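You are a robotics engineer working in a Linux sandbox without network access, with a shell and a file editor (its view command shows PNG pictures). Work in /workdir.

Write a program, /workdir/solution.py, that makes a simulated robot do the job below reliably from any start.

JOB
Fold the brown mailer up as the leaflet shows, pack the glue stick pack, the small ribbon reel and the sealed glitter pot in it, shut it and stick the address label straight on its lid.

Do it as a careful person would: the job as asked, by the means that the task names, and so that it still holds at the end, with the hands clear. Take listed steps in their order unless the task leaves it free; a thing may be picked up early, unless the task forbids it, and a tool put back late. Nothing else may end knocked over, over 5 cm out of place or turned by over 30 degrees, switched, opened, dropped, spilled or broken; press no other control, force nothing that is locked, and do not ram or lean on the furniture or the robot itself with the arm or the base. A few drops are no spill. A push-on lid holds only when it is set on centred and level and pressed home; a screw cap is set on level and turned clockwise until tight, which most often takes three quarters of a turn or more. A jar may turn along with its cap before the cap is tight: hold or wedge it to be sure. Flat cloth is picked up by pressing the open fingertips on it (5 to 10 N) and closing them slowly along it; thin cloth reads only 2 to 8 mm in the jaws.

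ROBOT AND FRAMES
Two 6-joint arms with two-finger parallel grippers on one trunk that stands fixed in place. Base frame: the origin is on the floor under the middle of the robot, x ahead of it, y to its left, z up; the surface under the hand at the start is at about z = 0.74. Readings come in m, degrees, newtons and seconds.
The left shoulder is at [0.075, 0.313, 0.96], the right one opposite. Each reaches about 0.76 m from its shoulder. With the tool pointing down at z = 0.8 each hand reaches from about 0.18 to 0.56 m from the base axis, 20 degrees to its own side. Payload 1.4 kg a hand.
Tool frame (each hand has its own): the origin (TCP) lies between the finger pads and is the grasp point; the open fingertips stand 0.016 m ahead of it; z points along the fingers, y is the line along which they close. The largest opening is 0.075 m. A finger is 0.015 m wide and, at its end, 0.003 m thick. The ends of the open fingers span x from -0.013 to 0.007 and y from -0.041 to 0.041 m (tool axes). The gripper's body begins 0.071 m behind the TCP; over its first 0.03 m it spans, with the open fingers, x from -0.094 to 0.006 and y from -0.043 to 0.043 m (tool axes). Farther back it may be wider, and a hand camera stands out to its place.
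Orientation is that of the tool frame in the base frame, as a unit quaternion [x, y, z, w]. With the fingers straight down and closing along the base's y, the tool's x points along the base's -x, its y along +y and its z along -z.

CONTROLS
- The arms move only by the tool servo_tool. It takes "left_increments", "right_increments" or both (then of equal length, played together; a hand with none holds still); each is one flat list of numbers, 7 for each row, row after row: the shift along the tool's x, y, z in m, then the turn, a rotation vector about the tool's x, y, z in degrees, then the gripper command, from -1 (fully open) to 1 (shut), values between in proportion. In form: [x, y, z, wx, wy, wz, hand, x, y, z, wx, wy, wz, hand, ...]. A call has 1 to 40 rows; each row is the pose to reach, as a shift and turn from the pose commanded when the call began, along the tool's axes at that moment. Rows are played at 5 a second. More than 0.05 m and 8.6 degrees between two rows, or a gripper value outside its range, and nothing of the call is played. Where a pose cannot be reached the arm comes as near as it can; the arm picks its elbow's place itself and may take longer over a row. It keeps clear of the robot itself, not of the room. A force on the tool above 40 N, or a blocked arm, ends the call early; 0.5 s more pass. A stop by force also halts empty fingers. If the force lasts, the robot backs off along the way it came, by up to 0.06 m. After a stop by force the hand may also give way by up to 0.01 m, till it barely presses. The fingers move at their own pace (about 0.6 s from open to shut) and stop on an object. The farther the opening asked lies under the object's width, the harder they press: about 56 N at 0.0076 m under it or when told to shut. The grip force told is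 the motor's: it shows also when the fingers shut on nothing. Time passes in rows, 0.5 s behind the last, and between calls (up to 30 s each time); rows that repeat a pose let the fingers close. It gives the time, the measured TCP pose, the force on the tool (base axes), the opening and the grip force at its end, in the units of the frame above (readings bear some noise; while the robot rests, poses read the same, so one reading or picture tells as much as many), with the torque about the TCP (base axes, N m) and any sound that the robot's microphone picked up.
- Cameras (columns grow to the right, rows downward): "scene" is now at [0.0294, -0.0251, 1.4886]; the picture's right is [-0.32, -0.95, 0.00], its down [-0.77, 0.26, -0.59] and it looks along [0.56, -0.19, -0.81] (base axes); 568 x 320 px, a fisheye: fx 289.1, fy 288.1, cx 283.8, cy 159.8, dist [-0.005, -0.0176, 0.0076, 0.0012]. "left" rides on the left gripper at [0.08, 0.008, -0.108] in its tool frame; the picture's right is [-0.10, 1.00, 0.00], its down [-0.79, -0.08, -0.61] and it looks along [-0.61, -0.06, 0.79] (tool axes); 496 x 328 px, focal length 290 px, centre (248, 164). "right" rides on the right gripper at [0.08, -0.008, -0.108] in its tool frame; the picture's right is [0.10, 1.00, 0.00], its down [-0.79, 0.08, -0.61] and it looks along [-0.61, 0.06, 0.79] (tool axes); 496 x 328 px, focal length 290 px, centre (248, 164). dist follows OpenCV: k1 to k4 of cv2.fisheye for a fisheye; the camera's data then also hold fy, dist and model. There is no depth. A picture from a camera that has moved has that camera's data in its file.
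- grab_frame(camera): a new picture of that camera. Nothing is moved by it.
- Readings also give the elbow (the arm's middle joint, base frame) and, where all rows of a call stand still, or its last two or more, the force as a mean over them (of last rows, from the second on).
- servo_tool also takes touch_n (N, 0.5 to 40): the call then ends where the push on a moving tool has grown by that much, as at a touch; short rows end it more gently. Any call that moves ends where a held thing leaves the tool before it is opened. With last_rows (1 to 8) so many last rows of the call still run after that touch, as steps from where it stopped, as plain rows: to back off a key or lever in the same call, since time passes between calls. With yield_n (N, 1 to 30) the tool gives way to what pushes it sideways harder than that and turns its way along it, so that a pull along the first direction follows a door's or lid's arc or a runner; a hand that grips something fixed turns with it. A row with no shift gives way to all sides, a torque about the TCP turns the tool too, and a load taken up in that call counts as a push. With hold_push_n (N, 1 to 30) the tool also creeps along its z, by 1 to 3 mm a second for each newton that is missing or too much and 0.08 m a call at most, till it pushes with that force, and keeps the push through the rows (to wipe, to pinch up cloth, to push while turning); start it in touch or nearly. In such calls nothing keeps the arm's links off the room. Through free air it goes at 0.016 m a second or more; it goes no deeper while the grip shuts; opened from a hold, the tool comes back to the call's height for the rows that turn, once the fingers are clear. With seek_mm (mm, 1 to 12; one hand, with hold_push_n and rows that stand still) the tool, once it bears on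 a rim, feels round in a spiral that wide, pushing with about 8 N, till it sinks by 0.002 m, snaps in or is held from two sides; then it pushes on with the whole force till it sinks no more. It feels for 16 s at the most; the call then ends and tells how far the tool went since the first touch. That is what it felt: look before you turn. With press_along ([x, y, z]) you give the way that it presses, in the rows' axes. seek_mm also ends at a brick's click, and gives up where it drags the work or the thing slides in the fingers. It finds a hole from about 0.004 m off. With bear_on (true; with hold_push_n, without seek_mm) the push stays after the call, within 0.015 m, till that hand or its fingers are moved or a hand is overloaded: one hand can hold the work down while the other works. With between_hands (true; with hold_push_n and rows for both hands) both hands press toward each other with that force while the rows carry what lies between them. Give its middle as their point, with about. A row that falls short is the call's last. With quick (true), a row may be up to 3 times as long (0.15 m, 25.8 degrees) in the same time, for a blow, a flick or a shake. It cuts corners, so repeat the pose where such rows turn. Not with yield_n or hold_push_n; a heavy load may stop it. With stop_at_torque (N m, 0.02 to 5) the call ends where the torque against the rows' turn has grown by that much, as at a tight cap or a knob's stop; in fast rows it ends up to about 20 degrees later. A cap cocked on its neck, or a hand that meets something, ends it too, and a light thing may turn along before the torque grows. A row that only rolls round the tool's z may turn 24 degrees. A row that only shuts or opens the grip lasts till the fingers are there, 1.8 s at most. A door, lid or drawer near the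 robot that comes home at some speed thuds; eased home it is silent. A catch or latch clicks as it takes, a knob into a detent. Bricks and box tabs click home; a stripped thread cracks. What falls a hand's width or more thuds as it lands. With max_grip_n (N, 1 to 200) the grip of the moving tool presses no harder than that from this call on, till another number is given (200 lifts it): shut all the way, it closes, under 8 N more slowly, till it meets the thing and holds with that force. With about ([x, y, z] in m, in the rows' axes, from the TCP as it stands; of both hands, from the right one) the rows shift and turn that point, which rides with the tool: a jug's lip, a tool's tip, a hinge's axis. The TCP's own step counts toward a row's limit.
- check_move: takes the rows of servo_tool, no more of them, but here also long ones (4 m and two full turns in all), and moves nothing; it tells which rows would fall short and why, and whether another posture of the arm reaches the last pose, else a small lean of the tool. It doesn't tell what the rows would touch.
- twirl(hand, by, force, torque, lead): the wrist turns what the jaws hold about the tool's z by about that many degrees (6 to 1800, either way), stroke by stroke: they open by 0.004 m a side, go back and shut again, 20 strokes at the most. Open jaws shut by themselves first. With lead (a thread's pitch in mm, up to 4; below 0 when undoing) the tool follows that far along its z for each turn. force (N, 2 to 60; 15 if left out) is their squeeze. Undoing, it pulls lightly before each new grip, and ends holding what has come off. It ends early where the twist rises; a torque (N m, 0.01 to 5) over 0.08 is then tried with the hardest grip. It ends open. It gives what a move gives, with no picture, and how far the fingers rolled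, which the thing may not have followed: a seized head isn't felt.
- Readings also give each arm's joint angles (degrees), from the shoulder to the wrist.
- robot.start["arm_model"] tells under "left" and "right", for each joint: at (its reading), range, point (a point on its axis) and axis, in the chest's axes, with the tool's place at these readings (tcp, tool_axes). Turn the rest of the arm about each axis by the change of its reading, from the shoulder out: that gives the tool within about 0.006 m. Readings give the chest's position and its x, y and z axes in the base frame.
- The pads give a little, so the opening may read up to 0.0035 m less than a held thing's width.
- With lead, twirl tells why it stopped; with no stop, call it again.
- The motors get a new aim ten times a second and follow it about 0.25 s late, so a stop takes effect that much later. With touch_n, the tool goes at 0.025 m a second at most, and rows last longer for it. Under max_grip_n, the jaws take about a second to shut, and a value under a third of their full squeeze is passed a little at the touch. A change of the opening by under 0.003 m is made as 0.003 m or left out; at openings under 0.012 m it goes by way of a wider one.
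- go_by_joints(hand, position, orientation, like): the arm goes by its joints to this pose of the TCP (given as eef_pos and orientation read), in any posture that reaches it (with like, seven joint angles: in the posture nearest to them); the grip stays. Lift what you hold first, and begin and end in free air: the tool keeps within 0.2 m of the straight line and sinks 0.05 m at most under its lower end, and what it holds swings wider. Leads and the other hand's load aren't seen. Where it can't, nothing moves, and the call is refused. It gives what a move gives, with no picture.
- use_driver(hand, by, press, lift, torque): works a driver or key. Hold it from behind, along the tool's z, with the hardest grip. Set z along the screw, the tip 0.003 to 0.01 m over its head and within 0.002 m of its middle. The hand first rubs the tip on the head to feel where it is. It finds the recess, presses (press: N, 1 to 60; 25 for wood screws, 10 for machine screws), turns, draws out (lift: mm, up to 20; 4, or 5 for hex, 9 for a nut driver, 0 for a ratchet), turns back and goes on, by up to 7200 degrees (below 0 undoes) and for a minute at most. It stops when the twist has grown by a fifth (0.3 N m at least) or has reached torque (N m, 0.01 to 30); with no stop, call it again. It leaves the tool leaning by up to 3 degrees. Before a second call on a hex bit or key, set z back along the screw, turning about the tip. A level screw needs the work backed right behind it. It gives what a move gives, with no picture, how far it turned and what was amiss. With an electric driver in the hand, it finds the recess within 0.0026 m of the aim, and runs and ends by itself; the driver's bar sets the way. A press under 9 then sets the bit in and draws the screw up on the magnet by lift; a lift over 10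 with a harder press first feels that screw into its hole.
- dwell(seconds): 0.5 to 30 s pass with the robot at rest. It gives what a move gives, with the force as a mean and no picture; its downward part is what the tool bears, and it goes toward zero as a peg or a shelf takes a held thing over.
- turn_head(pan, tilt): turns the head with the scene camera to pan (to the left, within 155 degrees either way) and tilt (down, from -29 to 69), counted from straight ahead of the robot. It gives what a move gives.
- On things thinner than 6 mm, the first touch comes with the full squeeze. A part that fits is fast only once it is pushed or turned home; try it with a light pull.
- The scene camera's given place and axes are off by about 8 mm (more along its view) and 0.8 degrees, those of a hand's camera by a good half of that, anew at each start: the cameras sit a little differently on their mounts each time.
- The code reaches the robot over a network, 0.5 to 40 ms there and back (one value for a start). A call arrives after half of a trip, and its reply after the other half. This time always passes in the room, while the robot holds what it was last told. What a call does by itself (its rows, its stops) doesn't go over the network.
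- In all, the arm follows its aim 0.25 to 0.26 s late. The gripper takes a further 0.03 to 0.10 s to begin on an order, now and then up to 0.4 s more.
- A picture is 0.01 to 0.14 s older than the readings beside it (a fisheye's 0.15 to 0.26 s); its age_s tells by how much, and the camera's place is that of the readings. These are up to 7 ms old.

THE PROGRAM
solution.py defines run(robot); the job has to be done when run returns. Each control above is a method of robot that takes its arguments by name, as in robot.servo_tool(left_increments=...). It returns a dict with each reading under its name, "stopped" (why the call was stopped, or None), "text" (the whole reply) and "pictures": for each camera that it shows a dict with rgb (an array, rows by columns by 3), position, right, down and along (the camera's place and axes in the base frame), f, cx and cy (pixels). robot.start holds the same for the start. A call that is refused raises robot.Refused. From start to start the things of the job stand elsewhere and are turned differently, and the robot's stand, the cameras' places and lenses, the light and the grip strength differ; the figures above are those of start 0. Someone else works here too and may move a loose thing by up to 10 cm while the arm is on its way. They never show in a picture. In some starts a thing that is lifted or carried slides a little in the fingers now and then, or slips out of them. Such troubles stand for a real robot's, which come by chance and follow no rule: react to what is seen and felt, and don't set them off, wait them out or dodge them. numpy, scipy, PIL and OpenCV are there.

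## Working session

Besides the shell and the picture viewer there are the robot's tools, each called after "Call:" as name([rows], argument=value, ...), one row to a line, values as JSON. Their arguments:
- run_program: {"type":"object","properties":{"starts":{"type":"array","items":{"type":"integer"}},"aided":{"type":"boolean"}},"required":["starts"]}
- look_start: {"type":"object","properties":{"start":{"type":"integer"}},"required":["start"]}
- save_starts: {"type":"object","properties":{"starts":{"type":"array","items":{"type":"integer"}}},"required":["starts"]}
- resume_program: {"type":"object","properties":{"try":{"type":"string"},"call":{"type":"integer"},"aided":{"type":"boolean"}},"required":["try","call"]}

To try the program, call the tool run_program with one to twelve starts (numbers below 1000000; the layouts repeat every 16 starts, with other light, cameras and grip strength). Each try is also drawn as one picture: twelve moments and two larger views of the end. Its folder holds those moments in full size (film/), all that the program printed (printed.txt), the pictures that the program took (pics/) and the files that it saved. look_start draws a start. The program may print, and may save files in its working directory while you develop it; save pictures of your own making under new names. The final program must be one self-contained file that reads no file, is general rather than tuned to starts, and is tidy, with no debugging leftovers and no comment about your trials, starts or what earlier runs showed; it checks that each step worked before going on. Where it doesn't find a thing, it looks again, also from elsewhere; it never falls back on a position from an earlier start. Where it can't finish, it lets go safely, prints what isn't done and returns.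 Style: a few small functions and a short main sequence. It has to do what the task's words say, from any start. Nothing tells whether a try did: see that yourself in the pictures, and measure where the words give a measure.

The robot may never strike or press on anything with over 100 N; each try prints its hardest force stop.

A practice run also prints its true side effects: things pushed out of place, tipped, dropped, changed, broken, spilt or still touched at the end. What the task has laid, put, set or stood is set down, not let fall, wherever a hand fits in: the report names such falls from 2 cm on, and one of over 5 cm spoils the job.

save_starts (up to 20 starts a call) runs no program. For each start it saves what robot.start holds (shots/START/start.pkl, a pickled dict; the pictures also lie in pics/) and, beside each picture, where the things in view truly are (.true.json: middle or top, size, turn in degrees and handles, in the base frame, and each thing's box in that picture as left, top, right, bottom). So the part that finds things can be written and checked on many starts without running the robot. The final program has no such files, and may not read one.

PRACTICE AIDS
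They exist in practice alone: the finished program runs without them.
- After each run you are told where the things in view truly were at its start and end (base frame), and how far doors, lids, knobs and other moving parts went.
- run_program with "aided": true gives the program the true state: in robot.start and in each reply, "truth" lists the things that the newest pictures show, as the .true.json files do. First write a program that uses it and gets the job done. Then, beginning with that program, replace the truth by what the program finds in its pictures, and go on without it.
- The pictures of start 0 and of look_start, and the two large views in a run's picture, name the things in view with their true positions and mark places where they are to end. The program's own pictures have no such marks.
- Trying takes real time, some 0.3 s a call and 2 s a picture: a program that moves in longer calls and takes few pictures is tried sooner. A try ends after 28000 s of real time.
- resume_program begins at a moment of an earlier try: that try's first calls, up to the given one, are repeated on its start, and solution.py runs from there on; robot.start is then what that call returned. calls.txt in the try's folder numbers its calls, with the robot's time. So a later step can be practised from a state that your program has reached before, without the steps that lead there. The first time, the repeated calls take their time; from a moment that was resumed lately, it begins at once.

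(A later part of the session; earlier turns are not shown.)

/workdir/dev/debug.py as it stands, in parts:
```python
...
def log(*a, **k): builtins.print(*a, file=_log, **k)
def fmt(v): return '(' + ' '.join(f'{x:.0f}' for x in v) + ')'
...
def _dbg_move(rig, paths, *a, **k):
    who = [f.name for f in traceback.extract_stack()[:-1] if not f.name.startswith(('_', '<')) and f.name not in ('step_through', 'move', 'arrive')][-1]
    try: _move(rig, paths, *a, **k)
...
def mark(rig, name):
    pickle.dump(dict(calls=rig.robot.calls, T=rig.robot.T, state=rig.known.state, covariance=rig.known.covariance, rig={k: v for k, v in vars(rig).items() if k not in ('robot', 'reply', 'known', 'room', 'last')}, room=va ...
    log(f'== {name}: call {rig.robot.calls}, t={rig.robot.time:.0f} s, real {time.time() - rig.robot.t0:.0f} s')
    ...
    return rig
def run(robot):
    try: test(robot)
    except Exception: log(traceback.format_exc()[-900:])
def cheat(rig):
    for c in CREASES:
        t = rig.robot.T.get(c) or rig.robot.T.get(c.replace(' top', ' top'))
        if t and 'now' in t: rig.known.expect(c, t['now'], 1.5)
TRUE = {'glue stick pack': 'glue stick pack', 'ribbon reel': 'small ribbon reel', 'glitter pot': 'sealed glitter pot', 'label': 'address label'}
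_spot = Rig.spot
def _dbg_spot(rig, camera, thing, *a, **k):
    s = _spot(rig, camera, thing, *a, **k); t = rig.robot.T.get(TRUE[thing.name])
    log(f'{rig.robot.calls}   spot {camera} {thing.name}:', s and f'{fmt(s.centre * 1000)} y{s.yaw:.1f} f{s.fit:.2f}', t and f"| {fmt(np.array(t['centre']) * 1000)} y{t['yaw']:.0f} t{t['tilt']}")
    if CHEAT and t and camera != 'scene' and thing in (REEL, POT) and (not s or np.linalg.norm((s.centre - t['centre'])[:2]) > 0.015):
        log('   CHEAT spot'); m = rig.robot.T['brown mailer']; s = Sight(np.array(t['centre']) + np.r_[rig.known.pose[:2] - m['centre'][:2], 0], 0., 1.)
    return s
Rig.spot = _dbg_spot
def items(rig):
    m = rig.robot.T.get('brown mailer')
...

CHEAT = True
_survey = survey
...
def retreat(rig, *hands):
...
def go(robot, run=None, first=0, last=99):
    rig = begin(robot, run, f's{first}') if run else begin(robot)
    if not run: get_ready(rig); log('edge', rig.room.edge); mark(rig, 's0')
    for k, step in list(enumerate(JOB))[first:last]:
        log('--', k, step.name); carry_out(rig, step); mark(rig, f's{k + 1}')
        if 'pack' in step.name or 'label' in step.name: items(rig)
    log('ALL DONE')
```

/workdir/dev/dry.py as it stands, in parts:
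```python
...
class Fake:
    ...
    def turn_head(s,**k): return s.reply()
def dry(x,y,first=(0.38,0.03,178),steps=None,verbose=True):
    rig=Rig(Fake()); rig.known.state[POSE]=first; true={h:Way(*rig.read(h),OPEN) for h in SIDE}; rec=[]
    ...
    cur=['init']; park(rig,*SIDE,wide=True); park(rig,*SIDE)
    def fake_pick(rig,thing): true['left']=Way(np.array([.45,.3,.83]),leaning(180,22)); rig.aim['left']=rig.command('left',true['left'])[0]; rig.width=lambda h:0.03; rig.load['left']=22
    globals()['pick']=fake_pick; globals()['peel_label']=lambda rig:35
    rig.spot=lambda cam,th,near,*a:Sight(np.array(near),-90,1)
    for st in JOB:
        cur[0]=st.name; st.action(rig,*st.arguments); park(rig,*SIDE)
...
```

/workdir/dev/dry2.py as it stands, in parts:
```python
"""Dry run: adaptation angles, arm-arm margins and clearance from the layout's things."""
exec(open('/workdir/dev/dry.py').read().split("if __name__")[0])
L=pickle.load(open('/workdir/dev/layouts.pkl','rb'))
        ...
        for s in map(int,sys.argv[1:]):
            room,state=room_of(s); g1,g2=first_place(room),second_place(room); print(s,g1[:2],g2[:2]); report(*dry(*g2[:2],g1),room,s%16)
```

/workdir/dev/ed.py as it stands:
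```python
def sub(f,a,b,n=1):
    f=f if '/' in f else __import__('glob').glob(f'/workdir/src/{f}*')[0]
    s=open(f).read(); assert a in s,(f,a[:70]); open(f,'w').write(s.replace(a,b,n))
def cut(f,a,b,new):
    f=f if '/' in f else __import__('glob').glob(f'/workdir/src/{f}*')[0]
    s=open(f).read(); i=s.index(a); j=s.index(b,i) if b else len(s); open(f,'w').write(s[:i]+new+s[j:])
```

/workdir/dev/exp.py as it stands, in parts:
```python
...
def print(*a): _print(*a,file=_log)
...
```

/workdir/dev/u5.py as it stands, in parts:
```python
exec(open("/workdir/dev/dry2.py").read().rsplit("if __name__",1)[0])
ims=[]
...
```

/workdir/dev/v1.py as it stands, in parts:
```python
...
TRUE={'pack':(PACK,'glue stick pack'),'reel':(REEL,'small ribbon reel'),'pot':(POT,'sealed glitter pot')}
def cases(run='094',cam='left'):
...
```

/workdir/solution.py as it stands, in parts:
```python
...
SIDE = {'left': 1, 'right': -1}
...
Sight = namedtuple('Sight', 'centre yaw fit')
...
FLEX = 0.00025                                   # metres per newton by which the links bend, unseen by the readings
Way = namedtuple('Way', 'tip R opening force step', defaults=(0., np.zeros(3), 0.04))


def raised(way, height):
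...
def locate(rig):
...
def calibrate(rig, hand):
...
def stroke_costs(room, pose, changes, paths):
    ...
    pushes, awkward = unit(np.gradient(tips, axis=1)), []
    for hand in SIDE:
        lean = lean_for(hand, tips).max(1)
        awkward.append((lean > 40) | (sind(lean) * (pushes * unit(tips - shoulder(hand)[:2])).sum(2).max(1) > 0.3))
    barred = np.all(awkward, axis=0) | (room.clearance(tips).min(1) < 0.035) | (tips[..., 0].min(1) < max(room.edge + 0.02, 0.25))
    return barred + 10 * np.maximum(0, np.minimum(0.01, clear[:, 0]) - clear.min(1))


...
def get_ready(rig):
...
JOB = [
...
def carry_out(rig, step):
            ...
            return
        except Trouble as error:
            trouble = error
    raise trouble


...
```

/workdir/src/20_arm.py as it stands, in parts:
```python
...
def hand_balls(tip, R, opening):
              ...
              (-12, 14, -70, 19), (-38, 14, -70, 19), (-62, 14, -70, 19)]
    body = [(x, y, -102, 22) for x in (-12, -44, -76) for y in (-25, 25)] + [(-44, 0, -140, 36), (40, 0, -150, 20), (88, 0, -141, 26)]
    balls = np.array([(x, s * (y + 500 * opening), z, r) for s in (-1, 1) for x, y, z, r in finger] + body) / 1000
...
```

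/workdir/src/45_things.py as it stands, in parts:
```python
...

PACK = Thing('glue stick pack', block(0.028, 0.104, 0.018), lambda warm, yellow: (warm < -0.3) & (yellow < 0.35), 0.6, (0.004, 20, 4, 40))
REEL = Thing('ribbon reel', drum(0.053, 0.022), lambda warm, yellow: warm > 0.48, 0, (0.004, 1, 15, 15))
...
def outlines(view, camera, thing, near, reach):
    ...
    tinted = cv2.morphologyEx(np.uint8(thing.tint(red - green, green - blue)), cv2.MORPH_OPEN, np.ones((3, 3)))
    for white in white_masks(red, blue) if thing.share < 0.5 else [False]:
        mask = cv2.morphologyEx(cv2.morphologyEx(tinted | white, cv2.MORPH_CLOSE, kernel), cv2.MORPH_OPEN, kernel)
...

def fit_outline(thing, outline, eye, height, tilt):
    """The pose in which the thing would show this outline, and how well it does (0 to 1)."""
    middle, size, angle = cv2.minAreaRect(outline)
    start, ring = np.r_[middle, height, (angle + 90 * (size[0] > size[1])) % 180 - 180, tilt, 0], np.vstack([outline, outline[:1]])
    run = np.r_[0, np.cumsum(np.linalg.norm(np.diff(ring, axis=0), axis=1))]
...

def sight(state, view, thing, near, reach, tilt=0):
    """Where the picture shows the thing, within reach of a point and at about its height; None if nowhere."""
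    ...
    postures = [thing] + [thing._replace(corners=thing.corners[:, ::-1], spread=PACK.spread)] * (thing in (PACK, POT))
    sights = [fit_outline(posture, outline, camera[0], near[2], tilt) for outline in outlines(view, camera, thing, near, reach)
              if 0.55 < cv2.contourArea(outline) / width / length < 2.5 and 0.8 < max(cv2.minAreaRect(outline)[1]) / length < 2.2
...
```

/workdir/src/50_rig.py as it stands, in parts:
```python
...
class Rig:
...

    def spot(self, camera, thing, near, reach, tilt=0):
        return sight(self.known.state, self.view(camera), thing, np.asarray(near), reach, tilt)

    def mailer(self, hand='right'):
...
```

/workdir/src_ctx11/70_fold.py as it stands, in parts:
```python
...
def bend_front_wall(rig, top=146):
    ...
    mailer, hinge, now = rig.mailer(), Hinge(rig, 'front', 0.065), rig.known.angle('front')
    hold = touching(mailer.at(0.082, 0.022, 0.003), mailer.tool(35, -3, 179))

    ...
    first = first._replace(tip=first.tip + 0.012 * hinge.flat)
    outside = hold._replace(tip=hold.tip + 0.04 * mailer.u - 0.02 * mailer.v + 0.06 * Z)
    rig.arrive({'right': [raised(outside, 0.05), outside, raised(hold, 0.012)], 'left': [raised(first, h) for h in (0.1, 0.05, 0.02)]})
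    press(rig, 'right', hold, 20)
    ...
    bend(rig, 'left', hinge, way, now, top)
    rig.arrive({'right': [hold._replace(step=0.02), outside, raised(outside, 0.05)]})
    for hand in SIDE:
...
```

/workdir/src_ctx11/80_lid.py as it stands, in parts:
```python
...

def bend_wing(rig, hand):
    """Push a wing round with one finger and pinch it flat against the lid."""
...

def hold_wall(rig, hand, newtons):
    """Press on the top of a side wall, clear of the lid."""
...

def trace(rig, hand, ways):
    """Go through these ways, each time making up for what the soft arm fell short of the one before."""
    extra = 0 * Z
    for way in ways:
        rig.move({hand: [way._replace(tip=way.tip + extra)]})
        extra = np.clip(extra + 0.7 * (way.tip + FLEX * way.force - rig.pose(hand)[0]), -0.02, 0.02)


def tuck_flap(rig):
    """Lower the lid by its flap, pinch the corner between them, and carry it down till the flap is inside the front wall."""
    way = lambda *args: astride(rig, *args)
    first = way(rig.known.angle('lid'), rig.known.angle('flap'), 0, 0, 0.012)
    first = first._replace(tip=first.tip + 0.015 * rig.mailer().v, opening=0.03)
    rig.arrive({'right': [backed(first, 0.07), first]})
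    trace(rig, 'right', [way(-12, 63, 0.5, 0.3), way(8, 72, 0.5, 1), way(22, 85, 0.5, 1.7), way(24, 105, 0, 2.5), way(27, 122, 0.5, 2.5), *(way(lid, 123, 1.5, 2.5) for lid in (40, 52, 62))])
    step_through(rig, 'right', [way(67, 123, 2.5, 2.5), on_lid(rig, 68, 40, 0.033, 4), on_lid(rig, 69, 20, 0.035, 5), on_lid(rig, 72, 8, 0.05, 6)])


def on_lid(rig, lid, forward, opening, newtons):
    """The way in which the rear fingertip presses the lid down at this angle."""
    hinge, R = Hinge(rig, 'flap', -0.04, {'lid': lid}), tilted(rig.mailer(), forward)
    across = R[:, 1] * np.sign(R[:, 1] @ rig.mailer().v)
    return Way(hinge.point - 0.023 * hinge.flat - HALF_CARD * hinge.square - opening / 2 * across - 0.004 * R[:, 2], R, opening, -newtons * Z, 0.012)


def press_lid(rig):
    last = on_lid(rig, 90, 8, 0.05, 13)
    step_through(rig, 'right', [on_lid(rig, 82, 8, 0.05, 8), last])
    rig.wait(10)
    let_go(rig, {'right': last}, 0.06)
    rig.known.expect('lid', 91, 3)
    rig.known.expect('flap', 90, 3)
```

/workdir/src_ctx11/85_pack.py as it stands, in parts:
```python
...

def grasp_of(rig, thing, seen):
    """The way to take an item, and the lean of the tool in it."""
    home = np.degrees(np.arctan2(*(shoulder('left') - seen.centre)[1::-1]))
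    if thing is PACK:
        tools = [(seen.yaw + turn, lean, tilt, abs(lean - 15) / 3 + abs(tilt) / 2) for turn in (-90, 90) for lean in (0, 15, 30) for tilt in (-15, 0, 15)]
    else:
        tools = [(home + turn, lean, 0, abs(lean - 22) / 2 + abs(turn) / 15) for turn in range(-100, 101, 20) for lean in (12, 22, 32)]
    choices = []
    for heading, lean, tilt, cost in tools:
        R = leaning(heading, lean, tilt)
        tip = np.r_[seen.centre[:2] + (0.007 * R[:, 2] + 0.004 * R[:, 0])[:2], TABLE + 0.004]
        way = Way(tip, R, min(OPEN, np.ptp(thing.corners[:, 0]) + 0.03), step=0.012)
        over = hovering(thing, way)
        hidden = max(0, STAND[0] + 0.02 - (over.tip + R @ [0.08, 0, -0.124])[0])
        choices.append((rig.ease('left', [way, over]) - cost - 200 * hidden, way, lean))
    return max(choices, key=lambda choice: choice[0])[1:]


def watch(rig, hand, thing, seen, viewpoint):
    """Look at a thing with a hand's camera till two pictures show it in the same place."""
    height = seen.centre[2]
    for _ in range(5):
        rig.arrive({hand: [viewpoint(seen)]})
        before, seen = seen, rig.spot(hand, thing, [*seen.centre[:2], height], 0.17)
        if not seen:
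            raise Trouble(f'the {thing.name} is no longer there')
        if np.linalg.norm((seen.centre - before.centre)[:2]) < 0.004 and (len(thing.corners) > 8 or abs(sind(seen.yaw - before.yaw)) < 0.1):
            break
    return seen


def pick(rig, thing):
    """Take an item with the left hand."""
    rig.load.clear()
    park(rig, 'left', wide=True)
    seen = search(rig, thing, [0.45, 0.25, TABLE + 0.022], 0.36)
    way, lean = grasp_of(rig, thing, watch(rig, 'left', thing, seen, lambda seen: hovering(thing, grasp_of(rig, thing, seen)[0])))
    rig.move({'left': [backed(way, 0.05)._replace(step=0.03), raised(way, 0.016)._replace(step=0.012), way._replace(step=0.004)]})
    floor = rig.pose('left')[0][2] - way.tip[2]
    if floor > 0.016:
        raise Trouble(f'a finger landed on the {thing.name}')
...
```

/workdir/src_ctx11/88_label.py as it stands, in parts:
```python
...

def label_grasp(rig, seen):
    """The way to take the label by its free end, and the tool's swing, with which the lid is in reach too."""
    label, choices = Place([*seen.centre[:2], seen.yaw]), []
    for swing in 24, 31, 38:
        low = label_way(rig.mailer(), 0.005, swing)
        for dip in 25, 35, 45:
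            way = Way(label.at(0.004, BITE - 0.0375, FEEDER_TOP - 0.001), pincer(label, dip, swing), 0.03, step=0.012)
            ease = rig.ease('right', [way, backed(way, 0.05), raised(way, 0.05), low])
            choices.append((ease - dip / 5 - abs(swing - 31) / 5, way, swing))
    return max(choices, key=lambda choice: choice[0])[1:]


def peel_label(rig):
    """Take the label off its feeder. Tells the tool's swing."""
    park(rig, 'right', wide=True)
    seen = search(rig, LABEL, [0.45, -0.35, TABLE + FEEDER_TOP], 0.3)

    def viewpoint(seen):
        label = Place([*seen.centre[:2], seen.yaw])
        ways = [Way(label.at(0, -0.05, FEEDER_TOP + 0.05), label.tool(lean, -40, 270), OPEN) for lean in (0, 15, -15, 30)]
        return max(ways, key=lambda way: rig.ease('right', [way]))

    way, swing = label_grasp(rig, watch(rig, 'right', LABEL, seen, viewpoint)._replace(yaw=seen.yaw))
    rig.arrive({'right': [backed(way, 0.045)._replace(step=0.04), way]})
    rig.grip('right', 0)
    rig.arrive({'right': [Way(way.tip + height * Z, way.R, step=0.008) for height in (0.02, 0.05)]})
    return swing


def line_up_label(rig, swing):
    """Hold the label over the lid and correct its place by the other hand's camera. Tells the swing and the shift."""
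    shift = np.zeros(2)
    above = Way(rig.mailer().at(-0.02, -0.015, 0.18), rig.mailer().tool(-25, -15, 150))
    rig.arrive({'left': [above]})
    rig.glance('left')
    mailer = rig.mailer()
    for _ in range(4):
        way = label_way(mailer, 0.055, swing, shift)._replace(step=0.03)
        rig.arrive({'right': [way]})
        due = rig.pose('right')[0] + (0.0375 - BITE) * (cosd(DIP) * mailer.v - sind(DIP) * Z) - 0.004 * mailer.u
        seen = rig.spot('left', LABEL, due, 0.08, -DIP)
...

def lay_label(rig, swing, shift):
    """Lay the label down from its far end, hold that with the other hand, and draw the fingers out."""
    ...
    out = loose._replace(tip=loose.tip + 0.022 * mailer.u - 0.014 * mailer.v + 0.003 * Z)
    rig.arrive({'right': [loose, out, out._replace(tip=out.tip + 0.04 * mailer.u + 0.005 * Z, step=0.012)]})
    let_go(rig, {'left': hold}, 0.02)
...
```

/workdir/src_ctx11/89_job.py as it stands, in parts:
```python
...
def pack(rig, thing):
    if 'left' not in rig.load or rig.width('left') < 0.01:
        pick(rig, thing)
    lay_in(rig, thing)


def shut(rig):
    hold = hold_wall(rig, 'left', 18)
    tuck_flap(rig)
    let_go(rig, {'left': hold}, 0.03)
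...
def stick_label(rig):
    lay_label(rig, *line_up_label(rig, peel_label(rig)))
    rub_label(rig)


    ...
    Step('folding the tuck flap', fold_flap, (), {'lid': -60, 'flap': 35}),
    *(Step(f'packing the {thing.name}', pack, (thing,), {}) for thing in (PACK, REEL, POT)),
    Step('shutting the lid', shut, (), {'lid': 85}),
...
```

```bash
cd /workdir; python3 - <<'E'
exec(open('/workdir/dev/ed.py').read())
sub('20','''+ [(-44, 0, -140, 36), (40, 0, -150, 20), (88, 0, -141, 26)]''','''+ [(-87, y, -102, 16) for y in (-37, 37)]
    body += [(-44, 0, -140, 36), (40, 0, -150, 20), (88, 0, -141, 26)]''')
# --- things
sub('45','''(yellow < 0.35), 0.6, (0.004, 20, 4, 40))''','''(yellow < 0.35), 0.3, (0.004, 20, 4, 40))''')
sub('45','''    for white in white_masks(red, blue) if thing.share < 0.5 else [False]:''','''    for white in [red - green < -glare for glare in (9, 0.18, 0.1)] if thing is PACK else white_masks(red, blue):''')
sub('45','''def fit_outline(thing, outline, eye, height, tilt):''','''def fit_outline(thing, outline, eye, height):''')
sub('45','''% 180 - 180, tilt, 0]''','''% 180 - 180, 0, 0]''')
sub('45','''def sight(state, view, thing, near, reach, tilt=0):''','''def sight(state, view, thing, near, reach):''')
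sub('45','''camera[0], near[2], tilt)''','''camera[0], near[2])''')
sub('50','''    def spot(self, camera, thing, near, reach, tilt=0):
        return sight(self.known.state, self.view(camera), thing, np.asarray(near), reach, tilt)
''','''    def spot(self, camera, thing, near, reach):
        return sight(self.known.state, self.view(camera), thing, np.asarray(near), reach)

    def spot_label(self, camera, near, yaw, tilt=0):
        return sight_label(self.known.state, self.view(camera), near, yaw, tilt)
''')
# --- front wall
sub('70','''mailer.tool(35, -3, 179))''','''mailer.tool(32, -3, 179))''')
sub('70','''    outside = hold._replace(tip=hold.tip + 0.04 * mailer.u - 0.02 * mailer.v + 0.06 * Z)
    rig.arrive({'right': [raised(outside, 0.05), outside, raised(hold, 0.012)], 'left': [raised(first, h) for h in (0.1, 0.05, 0.02)]})''',
'''    entry = [hold._replace(tip=hold.tip + mailer.axes @ shift) for shift in ((0.04, -0.02, 0.11), (0.008, -0.012, 0.045), (0, 0, 0.012))]
    rig.arrive({'right': entry, 'left': [raised(first, h) for h in (0.1, 0.05, 0.02)]})''')
sub('70','''[hold._replace(step=0.02), outside, raised(outside, 0.05)]''','''[hold._replace(step=0.02), *entry[1::-1]]''')
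# --- wing
cut('80','def bend_wing','def hold_wall','''def trace(rig, hand, ways):
    """Go through these ways, each time making up for what the soft arm fell short of the one before."""
    extra = 0 * Z
    for way in ways:
        rig.move({hand: [way._replace(tip=way.tip + extra)]})
        extra = np.clip(extra + 0.7 * (way.tip + FLEX * way.force - rig.pose(hand)[0]), -0.02, 0.02)


def bend_wing(rig, hand):
    """Push a wing round with one finger, while the lid leans forward under the push, and pinch it flat against the lid."""
    mailer, wing = rig.mailer(hand), f'{hand} wing'

    def way(angle, opening, effort=0., gap=0.):
        effort *= np.clip((angle - rig.known.angle(wing)) / 25, 0, 1)
        lean, radius = between(angle, (45, 70, 95, 145), ((11, 0.035), (6, 0.031), (0, 0.029), (0, 0.035)))
        push = Hinge(rig, wing, 0.153, {'lid': rig.known.angle('lid') + lean * min(1, effort)}).push(angle, radius, R, effort, gap)
        return push._replace(tip=push.tip + opening / 2 * R[:, 1] * np.sign(R[:, 1] @ mailer.v), opening=opening, step=0.015)

    for turn in 0, 5, 10:
        R = mailer.tool(45, -0.7 * turn, 180 + 1.4 * turn)
        if rig.reaches(hand, [way(0, 0.05), way(170, 0.)], 6):
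            break
    rig.arrive({hand: [backed(way(0, 0.05, gap=0.016), 0.09)]})
    rig.glance(hand)
    rig.arrive({hand: [way(0, 0.05, gap=0.016)]})
    trace(rig, hand, [way(angle, 0.05, effort) for angle, effort in ((15, 1.8), (30, 1.4), (43, 1.2), (56, 1), (70, 0.9), (85, 0.8), (100, 0.7))])
    step_through(rig, hand, [way(120, 0.04, 0.4), way(145, 0.028), way(165, 0.014), way(168, 0.)])
    last = way(85, 0.05, gap=0.012)
    step_through(rig, hand, [way(145, 0.03), way(115, 0.045), last])
    rig.arrive({hand: [backed(last, 0.08)]})
    rig.known.expect(wing, 90, 3)


''')
s=open('/workdir/src/80_lid.py').read(); i=s.rindex('def trace('); j=s.index('def tuck_flap'); open('/workdir/src/80_lid.py','w').write(s[:i]+s[j:])
sub('80','''    first = way(rig.known.angle('lid'), rig.known.angle('flap'), 0, 0, 0.012)
''','''    lid, flap = rig.known.angle('lid'), rig.known.angle('flap')
    first = way(lid, flap, 0, 0, 0.012)
''')
sub('80','''    trace(rig, 'right', [way(-12, 63, 0.5, 0.3), way(8, 72, 0.5, 1), way(22, 85, 0.5, 1.7), way(24, 105, 0, 2.5), way(27, 122, 0.5, 2.5), *(way(lid, 123, 1.5, 2.5) for lid in (40, 52, 62))])''',
'''    lowering = [((lid - 12) / 2, flap + 3, 0.4, 0.2), (-12, 63, 0.5, 0.3), (8, 72, 0.5, 1), (22, 85, 0.5, 1.7), (24, 105, 0, 2.5),
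                (27, 122, 0.5, 2.5), (40, 123, 1.5, 2.5), (52, 123, 1.5, 2.5), (62, 123, 1.5, 2.5)]
    trace(rig, 'right', [way(*stage) for stage in lowering if stage[0] > lid or stage[1] > 100])''')
# --- packing
cut('85','def grasp_of',None,'''def grasp_of(rig, thing, seen):
    """The way to take an item, with the lowest corner of the fingers just over the table, and the lean of the tool in it."""
    home, opening = np.degrees(np.arctan2(*(shoulder('left') - seen.centre)[1::-1])), min(OPEN, np.ptp(thing.corners[:, 0]) + 0.03)
    if thing is PACK:
        tools = [(seen.yaw + turn, lean, tilt, abs(lean - 15) / 3 + abs(tilt) / 2) for turn in (-90, 90) for lean in (0, 15, 30) for tilt in (-15, 0, 15)]
    else:
        tools = [(home + turn, lean, 0, abs(lean - 22) / 2 + abs(turn) / 15) for turn in range(-100, 101, 20) for lean in (12, 22, 32)]
    choices = []
    for heading, lean, tilt, cost in tools:
        R = leaning(heading, lean, tilt)
        tip = np.r_[seen.centre[:2] + (0.007 * R[:, 2] + 0.004 * R[:, 0])[:2], TABLE + 0.002 + np.abs(R[2, :2]) @ [0.006, opening / 2]]
        way = Way(tip, R, opening, step=0.012)
        over = hovering(thing, way)
        cost += 200 * max(0, STAND[0] + 0.02 - (over.tip + R @ [0.08, 0, -0.124])[0]) + np.linalg.norm(spin_between(rig.pose('left')[1], R)) / 50
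        choices.append((rig.ease('left', [way, over]) - cost, way, lean))
    return max(choices, key=lambda choice: choice[0])[1:]


def watch(rig, thing, seen):
    """Look at an item with the left camera till two pictures show it in the same place."""
    height = seen.centre[2]
    for _ in range(4):
        rig.arrive({'left': [hovering(thing, grasp_of(rig, thing, seen)[0])]})
        before, seen = seen, rig.spot('left', thing, [*seen.centre[:2], height], 0.14)
        if not seen:
            raise Trouble(f'the {thing.name} is no longer there')
        if np.linalg.norm((seen.centre - before.centre)[:2]) < 0.006 and (thing is not PACK or abs(sind(seen.yaw - before.yaw)) < 0.15):
            break
    return seen


def pick(rig, thing, seen):
    """Take an item with the left hand."""
    way, lean = grasp_of(rig, thing, watch(rig, thing, seen))
    rig.move({'left': [backed(way, 0.05)._replace(step=0.03), raised(way, 0.016)._replace(step=0.012), way._replace(step=0.004)]})
    floor = rig.pose('left')[0][2] - way.tip[2]
    if floor > 0.019:
        raise Trouble(f'a finger landed on the {thing.name}')
    way = way._replace(tip=way.tip + (max(0, floor) + 0.001) * Z)
    rig.move({'left': [way]})
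    if not (0.04 if thing is REEL else 0.012) < rig.grip('left', 0, max_grip_n=20) < np.ptp(thing.corners[:, 0]) + 0.009:
        rig.grip('left', way.opening)
        raise Trouble(f'the {thing.name} was missed')
    rig.load['left'] = lean
    rig.arrive({'left': [Way(way.tip + 0.02 * Z, way.R, step=0.015), Way(way.tip + 0.075 * Z, way.R)]})


def lay_in(rig, thing):
    """Bring the held item in over the front wall, feel for the floor clear of those that lie there, and set it down in its place."""
    mailer, (u, v), lean = rig.mailer(), BEDS[thing.name], rig.load['left']
    R = leaning(rig.known.pose[2] + 180, lean, -18) if thing is PACK else leaning(rig.known.pose[2] + 270, lean)
    way = lambda u, v, w, step, opening=0.: Way(mailer.at(u, v, w), R, opening, step=step)
    rig.arrive({'left': [way(u / 2, -0.08, 0.085, 0.03), way(u / 2, -0.002, 0.082, 0.02), way(u / 2, -0.002, 0.048, 0.012)]})
    if rig.width('left') < 0.01:
        raise Trouble(f'the {thing.name} slipped out')
    for short in 0.014, 0.022:
        rig.move({'left': [way(u, v - short, 0.044, 0.012), way(u, v - short, 0.026, 0.012), way(u, v - short, 0.005, 0.005)]})
        floor = rig.pose('left')[0][2] - TABLE
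        if floor < 0.023:
            break
    rig.move({'left': [way(u, v - short, floor + 0.007, 0.005), way(u, v, floor + 0.007, 0.005), way(u, v, floor - 0.002, 0.005)]})
    opening = rig.width('left') + 0.008
    rig.grip('left', opening, max_grip_n=200)
    rig.load.clear()
    rig.arrive({'left': [way(u, v - 0.003, 0.034, 0.012, opening), way(u / 2, -0.01, 0.07, 0.02, opening), way(u / 2, -0.08, 0.09, 0.04, opening)]})
''')
sub('89','''    if 'left' not in rig.load or rig.width('left') < 0.01:
        pick(rig, thing)
    lay_in(rig, thing)''','''    if 'left' not in rig.load or rig.width('left') < 0.01:
        rig.load.clear()
        park(rig, 'left', wide=True)
        seen, mailer = search(rig, thing, [0.45, 0.2, TABLE + 0.022], 0.38), rig.mailer()
        if np.all(np.abs((seen.centre - mailer.origin) @ mailer.axes[:, :2]) < [0.08, 0.05]):
            return
        pick(rig, thing, seen)
    lay_in(rig, thing)''')
sub('89','''pack, (thing,), {})''','''pack, (thing,), {'lid': -80, 'flap': 20})''')
sub('89','''    lay_label(rig, *line_up_label(rig, peel_label(rig)))
    rub_label(rig)
''','''    if 'right' not in rig.load and not label_on_lid(rig):
        peel_label(rig)
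    if 'right' in rig.load:
        lay_label(rig, *line_up_label(rig))
    rub_label(rig)
    if not label_on_lid(rig):
        raise Trouble('the label is not on the lid')
''')
# --- label
cut('88','def label_grasp','def lay_label','''def label_grasp(rig, seen):
    """The ways to look at the label, to come to its free end and to take it, and the tool's swing, with which the lid is in reach too."""
    label, choices = Place([*seen.centre[:2], seen.yaw]), []
    for swing in 24, 31, 38, 45:
        low = label_way(rig.mailer(), 0.005, swing)
        for dip in 25, 35, 45:
            way = Way(label.at(0.004, BITE - 0.0375, seen.centre[2] - TABLE - 0.001), pincer(label, dip, swing), 0.03, step=0.012)
            before = way._replace(tip=way.tip - 0.028 * label.v + 0.003 * Z)
            ways = [raised(backed(way, 0.05), 0.035), before, way]
            choices.append((rig.ease('right', [*ways, raised(way, 0.05), low]) - dip / 5 - abs(swing - 31) / 5, ways, swing))
    return max(choices, key=lambda choice: choice[0])[1:]


def peel_label(rig):
    """Take the label off its feeder."""
    park(rig, 'right', wide=True)
    seen = search(rig, LABEL, [0.45, -0.35, TABLE + FEEDER_TOP], 0.3)
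    viewpoint = label_grasp(rig, seen)[0][0]
    rig.arrive({'right': [raised(viewpoint, 0.03), viewpoint]})
    seen = rig.spot_label('right', seen.centre, seen.yaw)
    if not seen:
        raise Trouble('the label is no longer there')
    (_, before, way), swing = label_grasp(rig, seen)
    rig.arrive({'right': [before, way]})
    if rig.grip('right', 0) > 0.002:
        rig.grip('right', way.opening)
        rig.arrive({'right': [before]})
        raise Trouble('the jaws caught the feeder')
    rig.load['right'] = swing
    rig.arrive({'right': [Way(way.tip + height * Z, way.R, step=0.008) for height in (0.02, 0.05)]})


def overlook_lid(rig):
    """Bring the left camera over the lid."""
    rig.arrive({'left': [Way(rig.mailer().at(-0.03, -0.01, 0.185), rig.mailer().tool(-25, -15, 150))]})
    rig.glance('left')
    return rig.mailer()


def label_on_lid(rig):
    return rig.spot_label('left', overlook_lid(rig).at(LABEL_U, 0, LID_TOP), rig.known.pose[2])


def line_up_label(rig):
    """Hold the label over the lid and correct its place by the other hand's camera. Tells the swing and the shift."""
    mailer, swing, shift = overlook_lid(rig), rig.load['right'], np.zeros(2)
    for _ in range(4):
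        rig.arrive({'right': [label_way(mailer, 0.055, swing, shift)._replace(step=0.03)]})
        due = rig.pose('right')[0] + (0.0375 - BITE) * (cosd(DIP) * mailer.v - sind(DIP) * Z) - 0.004 * mailer.u
        seen = rig.spot_label('left', due, rig.known.pose[2], -DIP - 3)
        if not seen:
            rig.load.clear()
            raise Trouble('the label is not in the hand')
        missed, turn = (due - seen.centre) @ mailer.axes[:, :2] - shift, rig.known.pose[2] - seen.yaw
        swing, shift = swing + turn, shift + missed + [(0.0375 - BITE) * sind(turn), 0]
        if abs(turn) < 1.5 and np.abs(missed).max() < 0.003:
            break
    return swing, shift


''')
sub('88','''    rig.arrive({'right': [loose, out, out._replace''','''    rig.load.clear()
    rig.arrive({'right': [loose, out, out._replace''')
# --- debug
sub('/workdir/dev/debug.py','''def items(rig):''','''_spot_label = Rig.spot_label
def _dbg_spot_label(rig, camera, *a, **k):
    s = _spot_label(rig, camera, *a, **k); t = rig.robot.T.get('address label')
    log(f'{rig.robot.calls}   spot {camera} label:', s and f'{fmt(s.centre * 1000)} y{s.yaw:.1f} f{s.fit:.2f}', t and f"| {fmt(np.array(t['centre']) * 1000)} y{t['yaw']:.0f} t{t['tilt']}")
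    return s
Rig.spot_label = _dbg_spot_label
def items(rig):''')
sub('/workdir/dev/debug.py','CHEAT = True','CHEAT = False')
sub('/workdir/dev/debug.py',"'move', 'arrive')][-1]","'move', 'arrive', 'trace')][-1]")
E
cat dev/v1.py | head -50
```

```text
exec(open('/workdir/dev/lib.py').read())
import re
TRUE={'pack':(PACK,'glue stick pack'),'reel':(REEL,'small ribbon reel'),'pot':(POT,'sealed glitter pot')}
def cases(run='094',cam='left'):
    for d in sorted(glob.glob(f'/workdir/runs/{run}_*'),key=lambda d:int(d.split('start')[1])):
        for l in open(d+'/log.txt'):
            m=re.match(rf'(\d+) +spot {cam} .*?(pack|reel|pot):',l)
            if m:
                v,D=load_view(f'{d}/view{int(m[1]):04d}.pkl'); t=D['truth'][TRUE[m[2]][1]]; M=D['truth']['brown mailer']
                yield d.split('start')[1],m[2],v,D,t,np.array(t['centre'])
if __name__=='__main__':
    ims=[]; o={}
    for s,k,v,D,t,c in cases():
        r=sight(D['state'],v,TRUE[k][0],np.r_[c[:2]+0.004,TABLE+0.02],0.17)
        o.setdefault(k,[]).append(f"{s}:"+('None' if not r else f'{np.round((r.centre-c)*1000).astype(int)}{r.fit:.2f}'.replace('  ',' ')))
        if k=='reel' or not r:
            p=project(v.picture,true_camera(D['state'],v)[0],c).astype(int); im=np.pad(v.picture['rgb'][...,::-1],((80,80),(80,80),(0,0)))[p[1]:p[1]+160,p[0]:p[0]+160]
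            ims.append(cv2.resize(im,None,fx=1.3,fy=1.3))
    for s,k,v,D,t,c in cases(cam='scene'):
        r=sight(D['state'],v,TRUE[k][0],np.array([.45,.25,TABLE+.022]),0.36)
        o.setdefault('scene '+k,[]).append(f"{s}:"+('None' if not r else f'{np.round((r.centre-c)*1000).astype(int)}{r.fit:.2f}'.replace('  ',' ')))
    v,D=load_view('/workdir/runs/093_start7/view0339.pkl'); c=np.array(D['truth']['small ribbon reel']['centre']); r=sight(D['state'],v,REEL,np.r_[c[:2],.76],.17); print(r and ((r.centre-c)*1000,r.fit))
    for k in o: print(k,' '.join(o[k]))
    v,D=load_view('/workdir/runs/093_start7/view0339.pkl'); p=project(v.picture,true_camera(D['state'],v)[0],np.array(D['truth']['small ribbon reel']['centre'])).astype(int)
    ims.append(cv2.resize(np.pad(v.picture['rgb'][...,::-1],((80,80),(80,80),(0,0)))[p[1]:p[1]+160,p[0]:p[0]+160],None,fx=1.3,fy=1.3))
    sheet(ims,5)
    # false hits: the reel looked for in views of other things, far from it
    o=[]
    for s,k,v,D,t,c in cases():
        r=sight(D['state'],v,REEL,np.r_[c[:2],TABLE+0.02],0.17); c=np.array(D['truth']['small ribbon reel']['centre'])
        if r and np.linalg.norm(r.centre-c)>.03: o.append(f'{s}{k}:{r.fit:.2f}')
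    print('false',o)
```

```bash
cd /workdir; python3 - <<'E'
exec(open('/workdir/dev/ed.py').read())
sub('89','''        rig.load.clear()
        park(rig, 'left', wide=True)
        seen, mailer = search(rig, thing, [0.45, 0.2, TABLE + 0.022], 0.38), rig.mailer()
        if np.all(np.abs((seen.centre - mailer.origin) @ mailer.axes[:, :2]) < [0.08, 0.05]):
            return
''','''        slipped = rig.load.pop('left', None) is not None
        park(rig, 'left', wide=True)
        seen, mailer = search(rig, thing, [0.45, 0.2, TABLE + 0.022], 0.38), rig.mailer()
        if slipped and np.all(np.abs((seen.centre - mailer.origin) @ mailer.axes[:, :2]) < [0.08, 0.05]):
            return
''')
E
cat > dev/v2.py <<'E'
exec(open('/workdir/dev/v1.py').read().split("if __name__")[0])
for cam in 'left','scene':
  o={}
  for run in sys.argv[1:]:
    last=None
    for s,k,v,D,t,c in cases(run,cam):
        if cam=='scene' and last==(s,k,tuple(c)): continue
        last=s,k,tuple(c); off=np.r_[D['state'][POSE][:2]-D['truth']['brown mailer']['centre'][:2],0]
        if cam=='left' and TRUE[k][1] not in D['seen']: continue
        r=sight(D['state'],v,TRUE[k][0],*((np.r_[c[:2]+0.004,TABLE+0.02],0.14) if cam=='left' else (np.array([.45,.2,TABLE+.022]),.38)))
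        o.setdefault(k,[]).append((f'{run}/{s}',99 if not r else np.linalg.norm((r.centre-c-off)[:2])*1000,r.fit if r else 0))
  for k,l in o.items(): print(cam,k,len(l),'median %.0f %.2f'%(np.median([x[1] for x in l]),np.median([x[2] for x in l])),[f'{a}:{b:.0f}/{c:.2f}' for a,b,c in l if b>12 or c<0.68])
E
time python3 dev/v2.py 094 096
```

```text
left pack 41 median 7 0.98 ['096/10:14/0.90']
left reel 22 median 6 0.92 []
left pot 29 median 6 0.97 []
scene pack 22 median 4 0.93 []
scene reel 20 median 6 0.80 []
scene pot 23 median 4 0.90 []
real	0m25.092s
user	0m24.394s
sys	0m1.597s
```

```bash
cd /workdir; python3 - <<'E'
exec(open('/workdir/dev/ed.py').read())
sub('50','''Way = namedtuple('Way', 'tip R opening force step', defaults=(0., np.zeros(3), 0.04))
''','''Way = namedtuple('Way', 'tip R opening force step', defaults=(0., np.zeros(3), 0.04))
Load = namedtuple('Load', 'taken angle')         # the way in which a held thing was taken, and the tool's lean or swing in it
''')
sub('85',"rig.load['left'] = lean","rig.load['left'] = Load(way, lean)")
sub('85',"BEDS[thing.name], rig.load['left']\n","BEDS[thing.name], rig.load['left'].angle\n")
sub('88',"rig.load['right'] = swing","rig.load['right'] = Load(way, swing)")
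sub('88',"overlook_lid(rig), rig.load['right'], np.zeros(2)","overlook_lid(rig), rig.load['right'].angle, np.zeros(2)")
sub('89',"rig.load.pop('left', None) is not None","rig.load.pop('left', None)")
sub('89','''    for hand in SIDE:
        calibrate(rig, hand)
    locate(rig)
''','''    for hand in SIDE:
        calibrate(rig, hand)
''')
sub('89','''JOB = [
''','''JOB = [
    Step('finding the blank', get_ready, (), {}),
''')
sub('89','''        except Trouble as error:
            trouble = error
    raise trouble
''','''        except (Trouble, ValueError, rig.robot.Refused) as error:
            trouble = error
    raise Trouble(trouble)


def leave(rig):
    """Put back what is still held, and take both hands out of the way."""
    retreat(rig, *SIDE)
    for hand, (taken, _) in rig.load.items():
        park(rig, hand)
        rig.arrive({hand: [raised(taken, 0.07)._replace(opening=0.), raised(taken, 0.003)._replace(opening=0., step=0.01)]})
        rig.grip(hand, taken.opening, max_grip_n=200)
        rig.arrive({hand: [backed(taken, 0.07)]})
    park(rig, *SIDE, wide=True)
''')
open('/workdir/src/90_main.py','w').write('''

def run(robot):
    rig, undone = Rig(robot), list(JOB)
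    try:
        while undone:
            carry_out(rig, undone[0])
            undone.pop(0)
    except Trouble as trouble:
        print(f'Gave up because {trouble}. Not done:', ', '.join(step.name for step in undone))
    try:
        leave(rig)
    except Trouble as trouble:
        print(f'The hands may not be clear: {trouble}')
''')
sub('/workdir/dev/debug.py','''    if not run: get_ready(rig); log('edge', rig.room.edge); mark(rig, 's0')
    for k, step in list(enumerate(JOB))[first:last]:
''','''    for k, step in list(enumerate(JOB, -1))[first + bool(run):last + 1]:
''')
sub('/workdir/dev/debug.py',"    log('ALL DONE')","    leave(rig); log('ALL DONE')")
sub('/workdir/dev/debug.py',"if k not in ('robot', 'reply', 'known', 'room', 'last')}","if k not in ('robot', 'reply', 'known', 'room', 'last', 'load')}")
s=open('/workdir/dev/dry.py').read()
s=s.replace("def fake_pick(rig,thing):","globals()['search']=lambda rig,th,near,r:Sight(np.array([.45,.3,.76]) if th is not LABEL else np.array(lab[0]),lab[1],1)\n    def fake_pick(rig,thing,seen):").replace("rig.load['left']=22","rig.load['left']=Load(true['left'],22)")
s=s.replace("; globals()['peel_label']=lambda rig:35","").replace("steps=None,verbose=True):","lab=((.45,-.35,.815),-90)):")
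s=s.replace("    rig.spot=lambda cam,th,near,*a:Sight(np.array(near),-90,1)","    n=[0]\n    def spot_label(cam,near,yaw,*a):\n        n[0]+=1; rig.width=lambda h:0.0003\n        return Sight(np.array(near),yaw,1) if n[0]>1 else None\n    rig.spot_label=spot_label").replace("for st in JOB:","for st in JOB[1:]:")
open('/workdir/dev/dry.py','w').write(s)
s=open('/workdir/dev/dry2.py').read().replace("dry(*g2[:2],g1),room","dry(*g2[:2],g1,(L[s%16]['address label']['centre'],L[s%16]['address label']['yaw'])),room")
open('/workdir/dev/dry2.py','w').write(s)
E
cat > final.sh <<'E'
#!/bin/sh
cat /workdir/src/[1-9]*.py > /workdir/solution.py
E
chmod +x final.sh; time python3 dev/dry2.py 0 1 2 3 4 5 6 7 8 9 10 11 12 13 14 15 2>&1 | cut -c1-220
```

```text
0 [0.38 0.03] [ 0.41 -0.03]
Traceback (most recent call last):
  File "/workdir/dev/dry2.py", line 39, in <module>
    room,state=room_of(s); g1,g2=first_place(room),second_place(room); print(s,g1[:2],g2[:2]); report(*dry(*g2[:2],g1,(L[s%16]['address label']['centre'],L[s%16]['address label']['yaw'])),room,s%16)
                                                                                                                       ~~~~~~~^^^^^^^^^^^^^^^^^
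KeyError: 'address label'
real	0m0.858s
user	0m1.076s
sys	0m0.218s
```

```bash
cd /workdir; python3 - <<'E'
import pickle,glob
L=pickle.load(open('dev/layouts.pkl','rb'))
for s in range(16):
    if 'address label' not in L[s]:
        for f in sorted(glob.glob(f'runs/*_start{s}/view0004.pkl'))[::-1]:
            T=pickle.load(open(f,'rb'))['truth']
            if 'address label' in T: L[s]['address label']=T['address label']; break
        else: print('none',s,list(L[s])[:30])
pickle.dump(L,open('dev/layouts.pkl','wb'))
print([(s,[round(1000*x) for x in L[s]['address label']['centre'][:2]],L[s]['address label']['yaw']) for s in range(16) if 'address label' in L[s]])
E
time python3 dev/dry2.py 0 1 2 3 4 5 6 7 8 9 10 11 12 13 14 15 2>&1 | cut -c1-220
```

```text
[(0, [452, -401], -60.0), (1, [565, -491], -65.0), (2, [395, -485], -103.0), (3, [436, -366], -110.0), (4, [322, -377], -59.0), (5, [361, -404], -75.0), (6, [319, -298], -94.0), (7, [410, -413], -74.0), (8, [511, -366], -82.0), (9, [488, -289], -122.0), (10, [312, -443], -110.0), (11, [387, -323], -59.0), (12, [428, -390], -118.0), (13, [439, -329], -97.0), (14, [352, -329], -85.0), (15, [339, -434], -111.0)]
0 [0.38 0.03] [ 0.41 -0.03]
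  adapt  | arm  | hit Rbend_ear:rF=-4
1 [ 0.4  -0.07] [ 0.4  -0.14]
  adapt Rstart_side:l=8 Rbend_wing:r=4 lay_in:l=6 peel_label:r=9 lay_label:l=4 rub_label:l=4 | arm  | hit Lbend_ear:lreel=5
2 [ 0.38 -0.05] [ 0.41 -0.13]
  adapt Rstart_side:l=6 lay_in:l=4 | arm  | hit 
3 [0.38 0.02] [ 0.41 -0.05]
  adapt  | arm  | hit Rbend_ear:rF=-10
4 [0.38 0.03] [ 0.41 -0.01]
  adapt  | arm  | hit Rbend_ear:rF=-5 Rraise_side:rF=6
5 [ 0.35 -0.03] [ 0.41 -0.08]
  adapt  | arm  | hit start_front_wall:lreel=3 bend_front_wall:rF=1 Rbend_ear:rF=-18 Rraise_side:rF=-4 Rcrease_top:rF=-7 Rroll_side:rF=3
6 [0.38 0.05] [0.4  0.02]
  adapt  | arm  | hit Rbend_ear:rF=-3
7 [0.38 0.03] [ 0.41 -0.04]
  adapt  | arm  | hit start_front_wall:lreel=-2 bend_back_wall:lreel=-0 Lbend_ear:lreel=4 Lraise_side:lreel=6
8 [0.38 0.03] [ 0.41 -0.04]
  adapt  | arm  | hit Rbend_ear:rF=1
9 [0.38 0.03] [0.41 0.01]
  adapt  | arm  | hit Rbend_ear:rF=-10
10 [0.38 0.01] [ 0.4  -0.07]
  adapt peel_label:r=6 | arm  | hit 
11 [0.37 0.05] [0.42 0.01]
  adapt  | arm  | hit bend_front_wall:rF=-12 Rbend_ear:rF=-18 Rraise_side:rF=-12 Rcrease_top:rF=-10 Rroll_side:rF=-1
12 [ 0.36 -0.02] [ 0.4  -0.09]
  adapt  | arm  | hit bend_back_wall:lpack=-2 Rbend_ear:rF=-18 Rcrease_top:rF=5
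13 [0.38 0.03] [ 0.41 -0.  ]
  adapt  | arm  | hit Lbend_ear:lreel=6 Rbend_ear:rF=-2
14 [0.35 0.03] [ 0.41 -0.  ]
  adapt  | arm  | hit bend_back_wall:rF=3 Rbend_ear:rF=-18 Rraise_side:rF=-4 Rcrease_top:rF=1 Rroll_side:rF=2
15 [ 0.38 -0.01] [ 0.39 -0.08]
  adapt  | arm  | hit Rbend_ear:rF=-15
real	1m31.351s
user	1m32.948s
sys	0m2.234s
```

```bash
cd /workdir && ls && cat mk.sh final.sh && cat dev/full.py && wc -l src/*.py
```

```text
dev
final.sh
lg.sh
mk.sh
pics
runs
shots
sm.sh
solution.py
src
src_ctx10
src_ctx11
src_ctx8
src_ctx9
start0
v
#!/bin/bash
cd /workdir; cat src/[1-8]*.py dev/debug.py "$@" > solution.py; python3 -c "import ast;ast.parse(open('solution.py').read())"
#!/bin/sh
cat /workdir/src/[1-9]*.py > /workdir/solution.py
TRIES = 3
def test(robot): go(robot)
   88 src/10_geometry.py
   85 src/20_arm.py
   97 src/30_mailer.py
  243 src/40_vision.py
  110 src/45_things.py
  321 src/50_rig.py
  135 src/60_shift.py
  225 src/70_fold.py
  109 src/75_sides.py
  119 src/80_lid.py
   87 src/85_pack.py
  104 src/88_label.py
  169 src/89_job.py
   14 src/90_main.py
 1906 total
```

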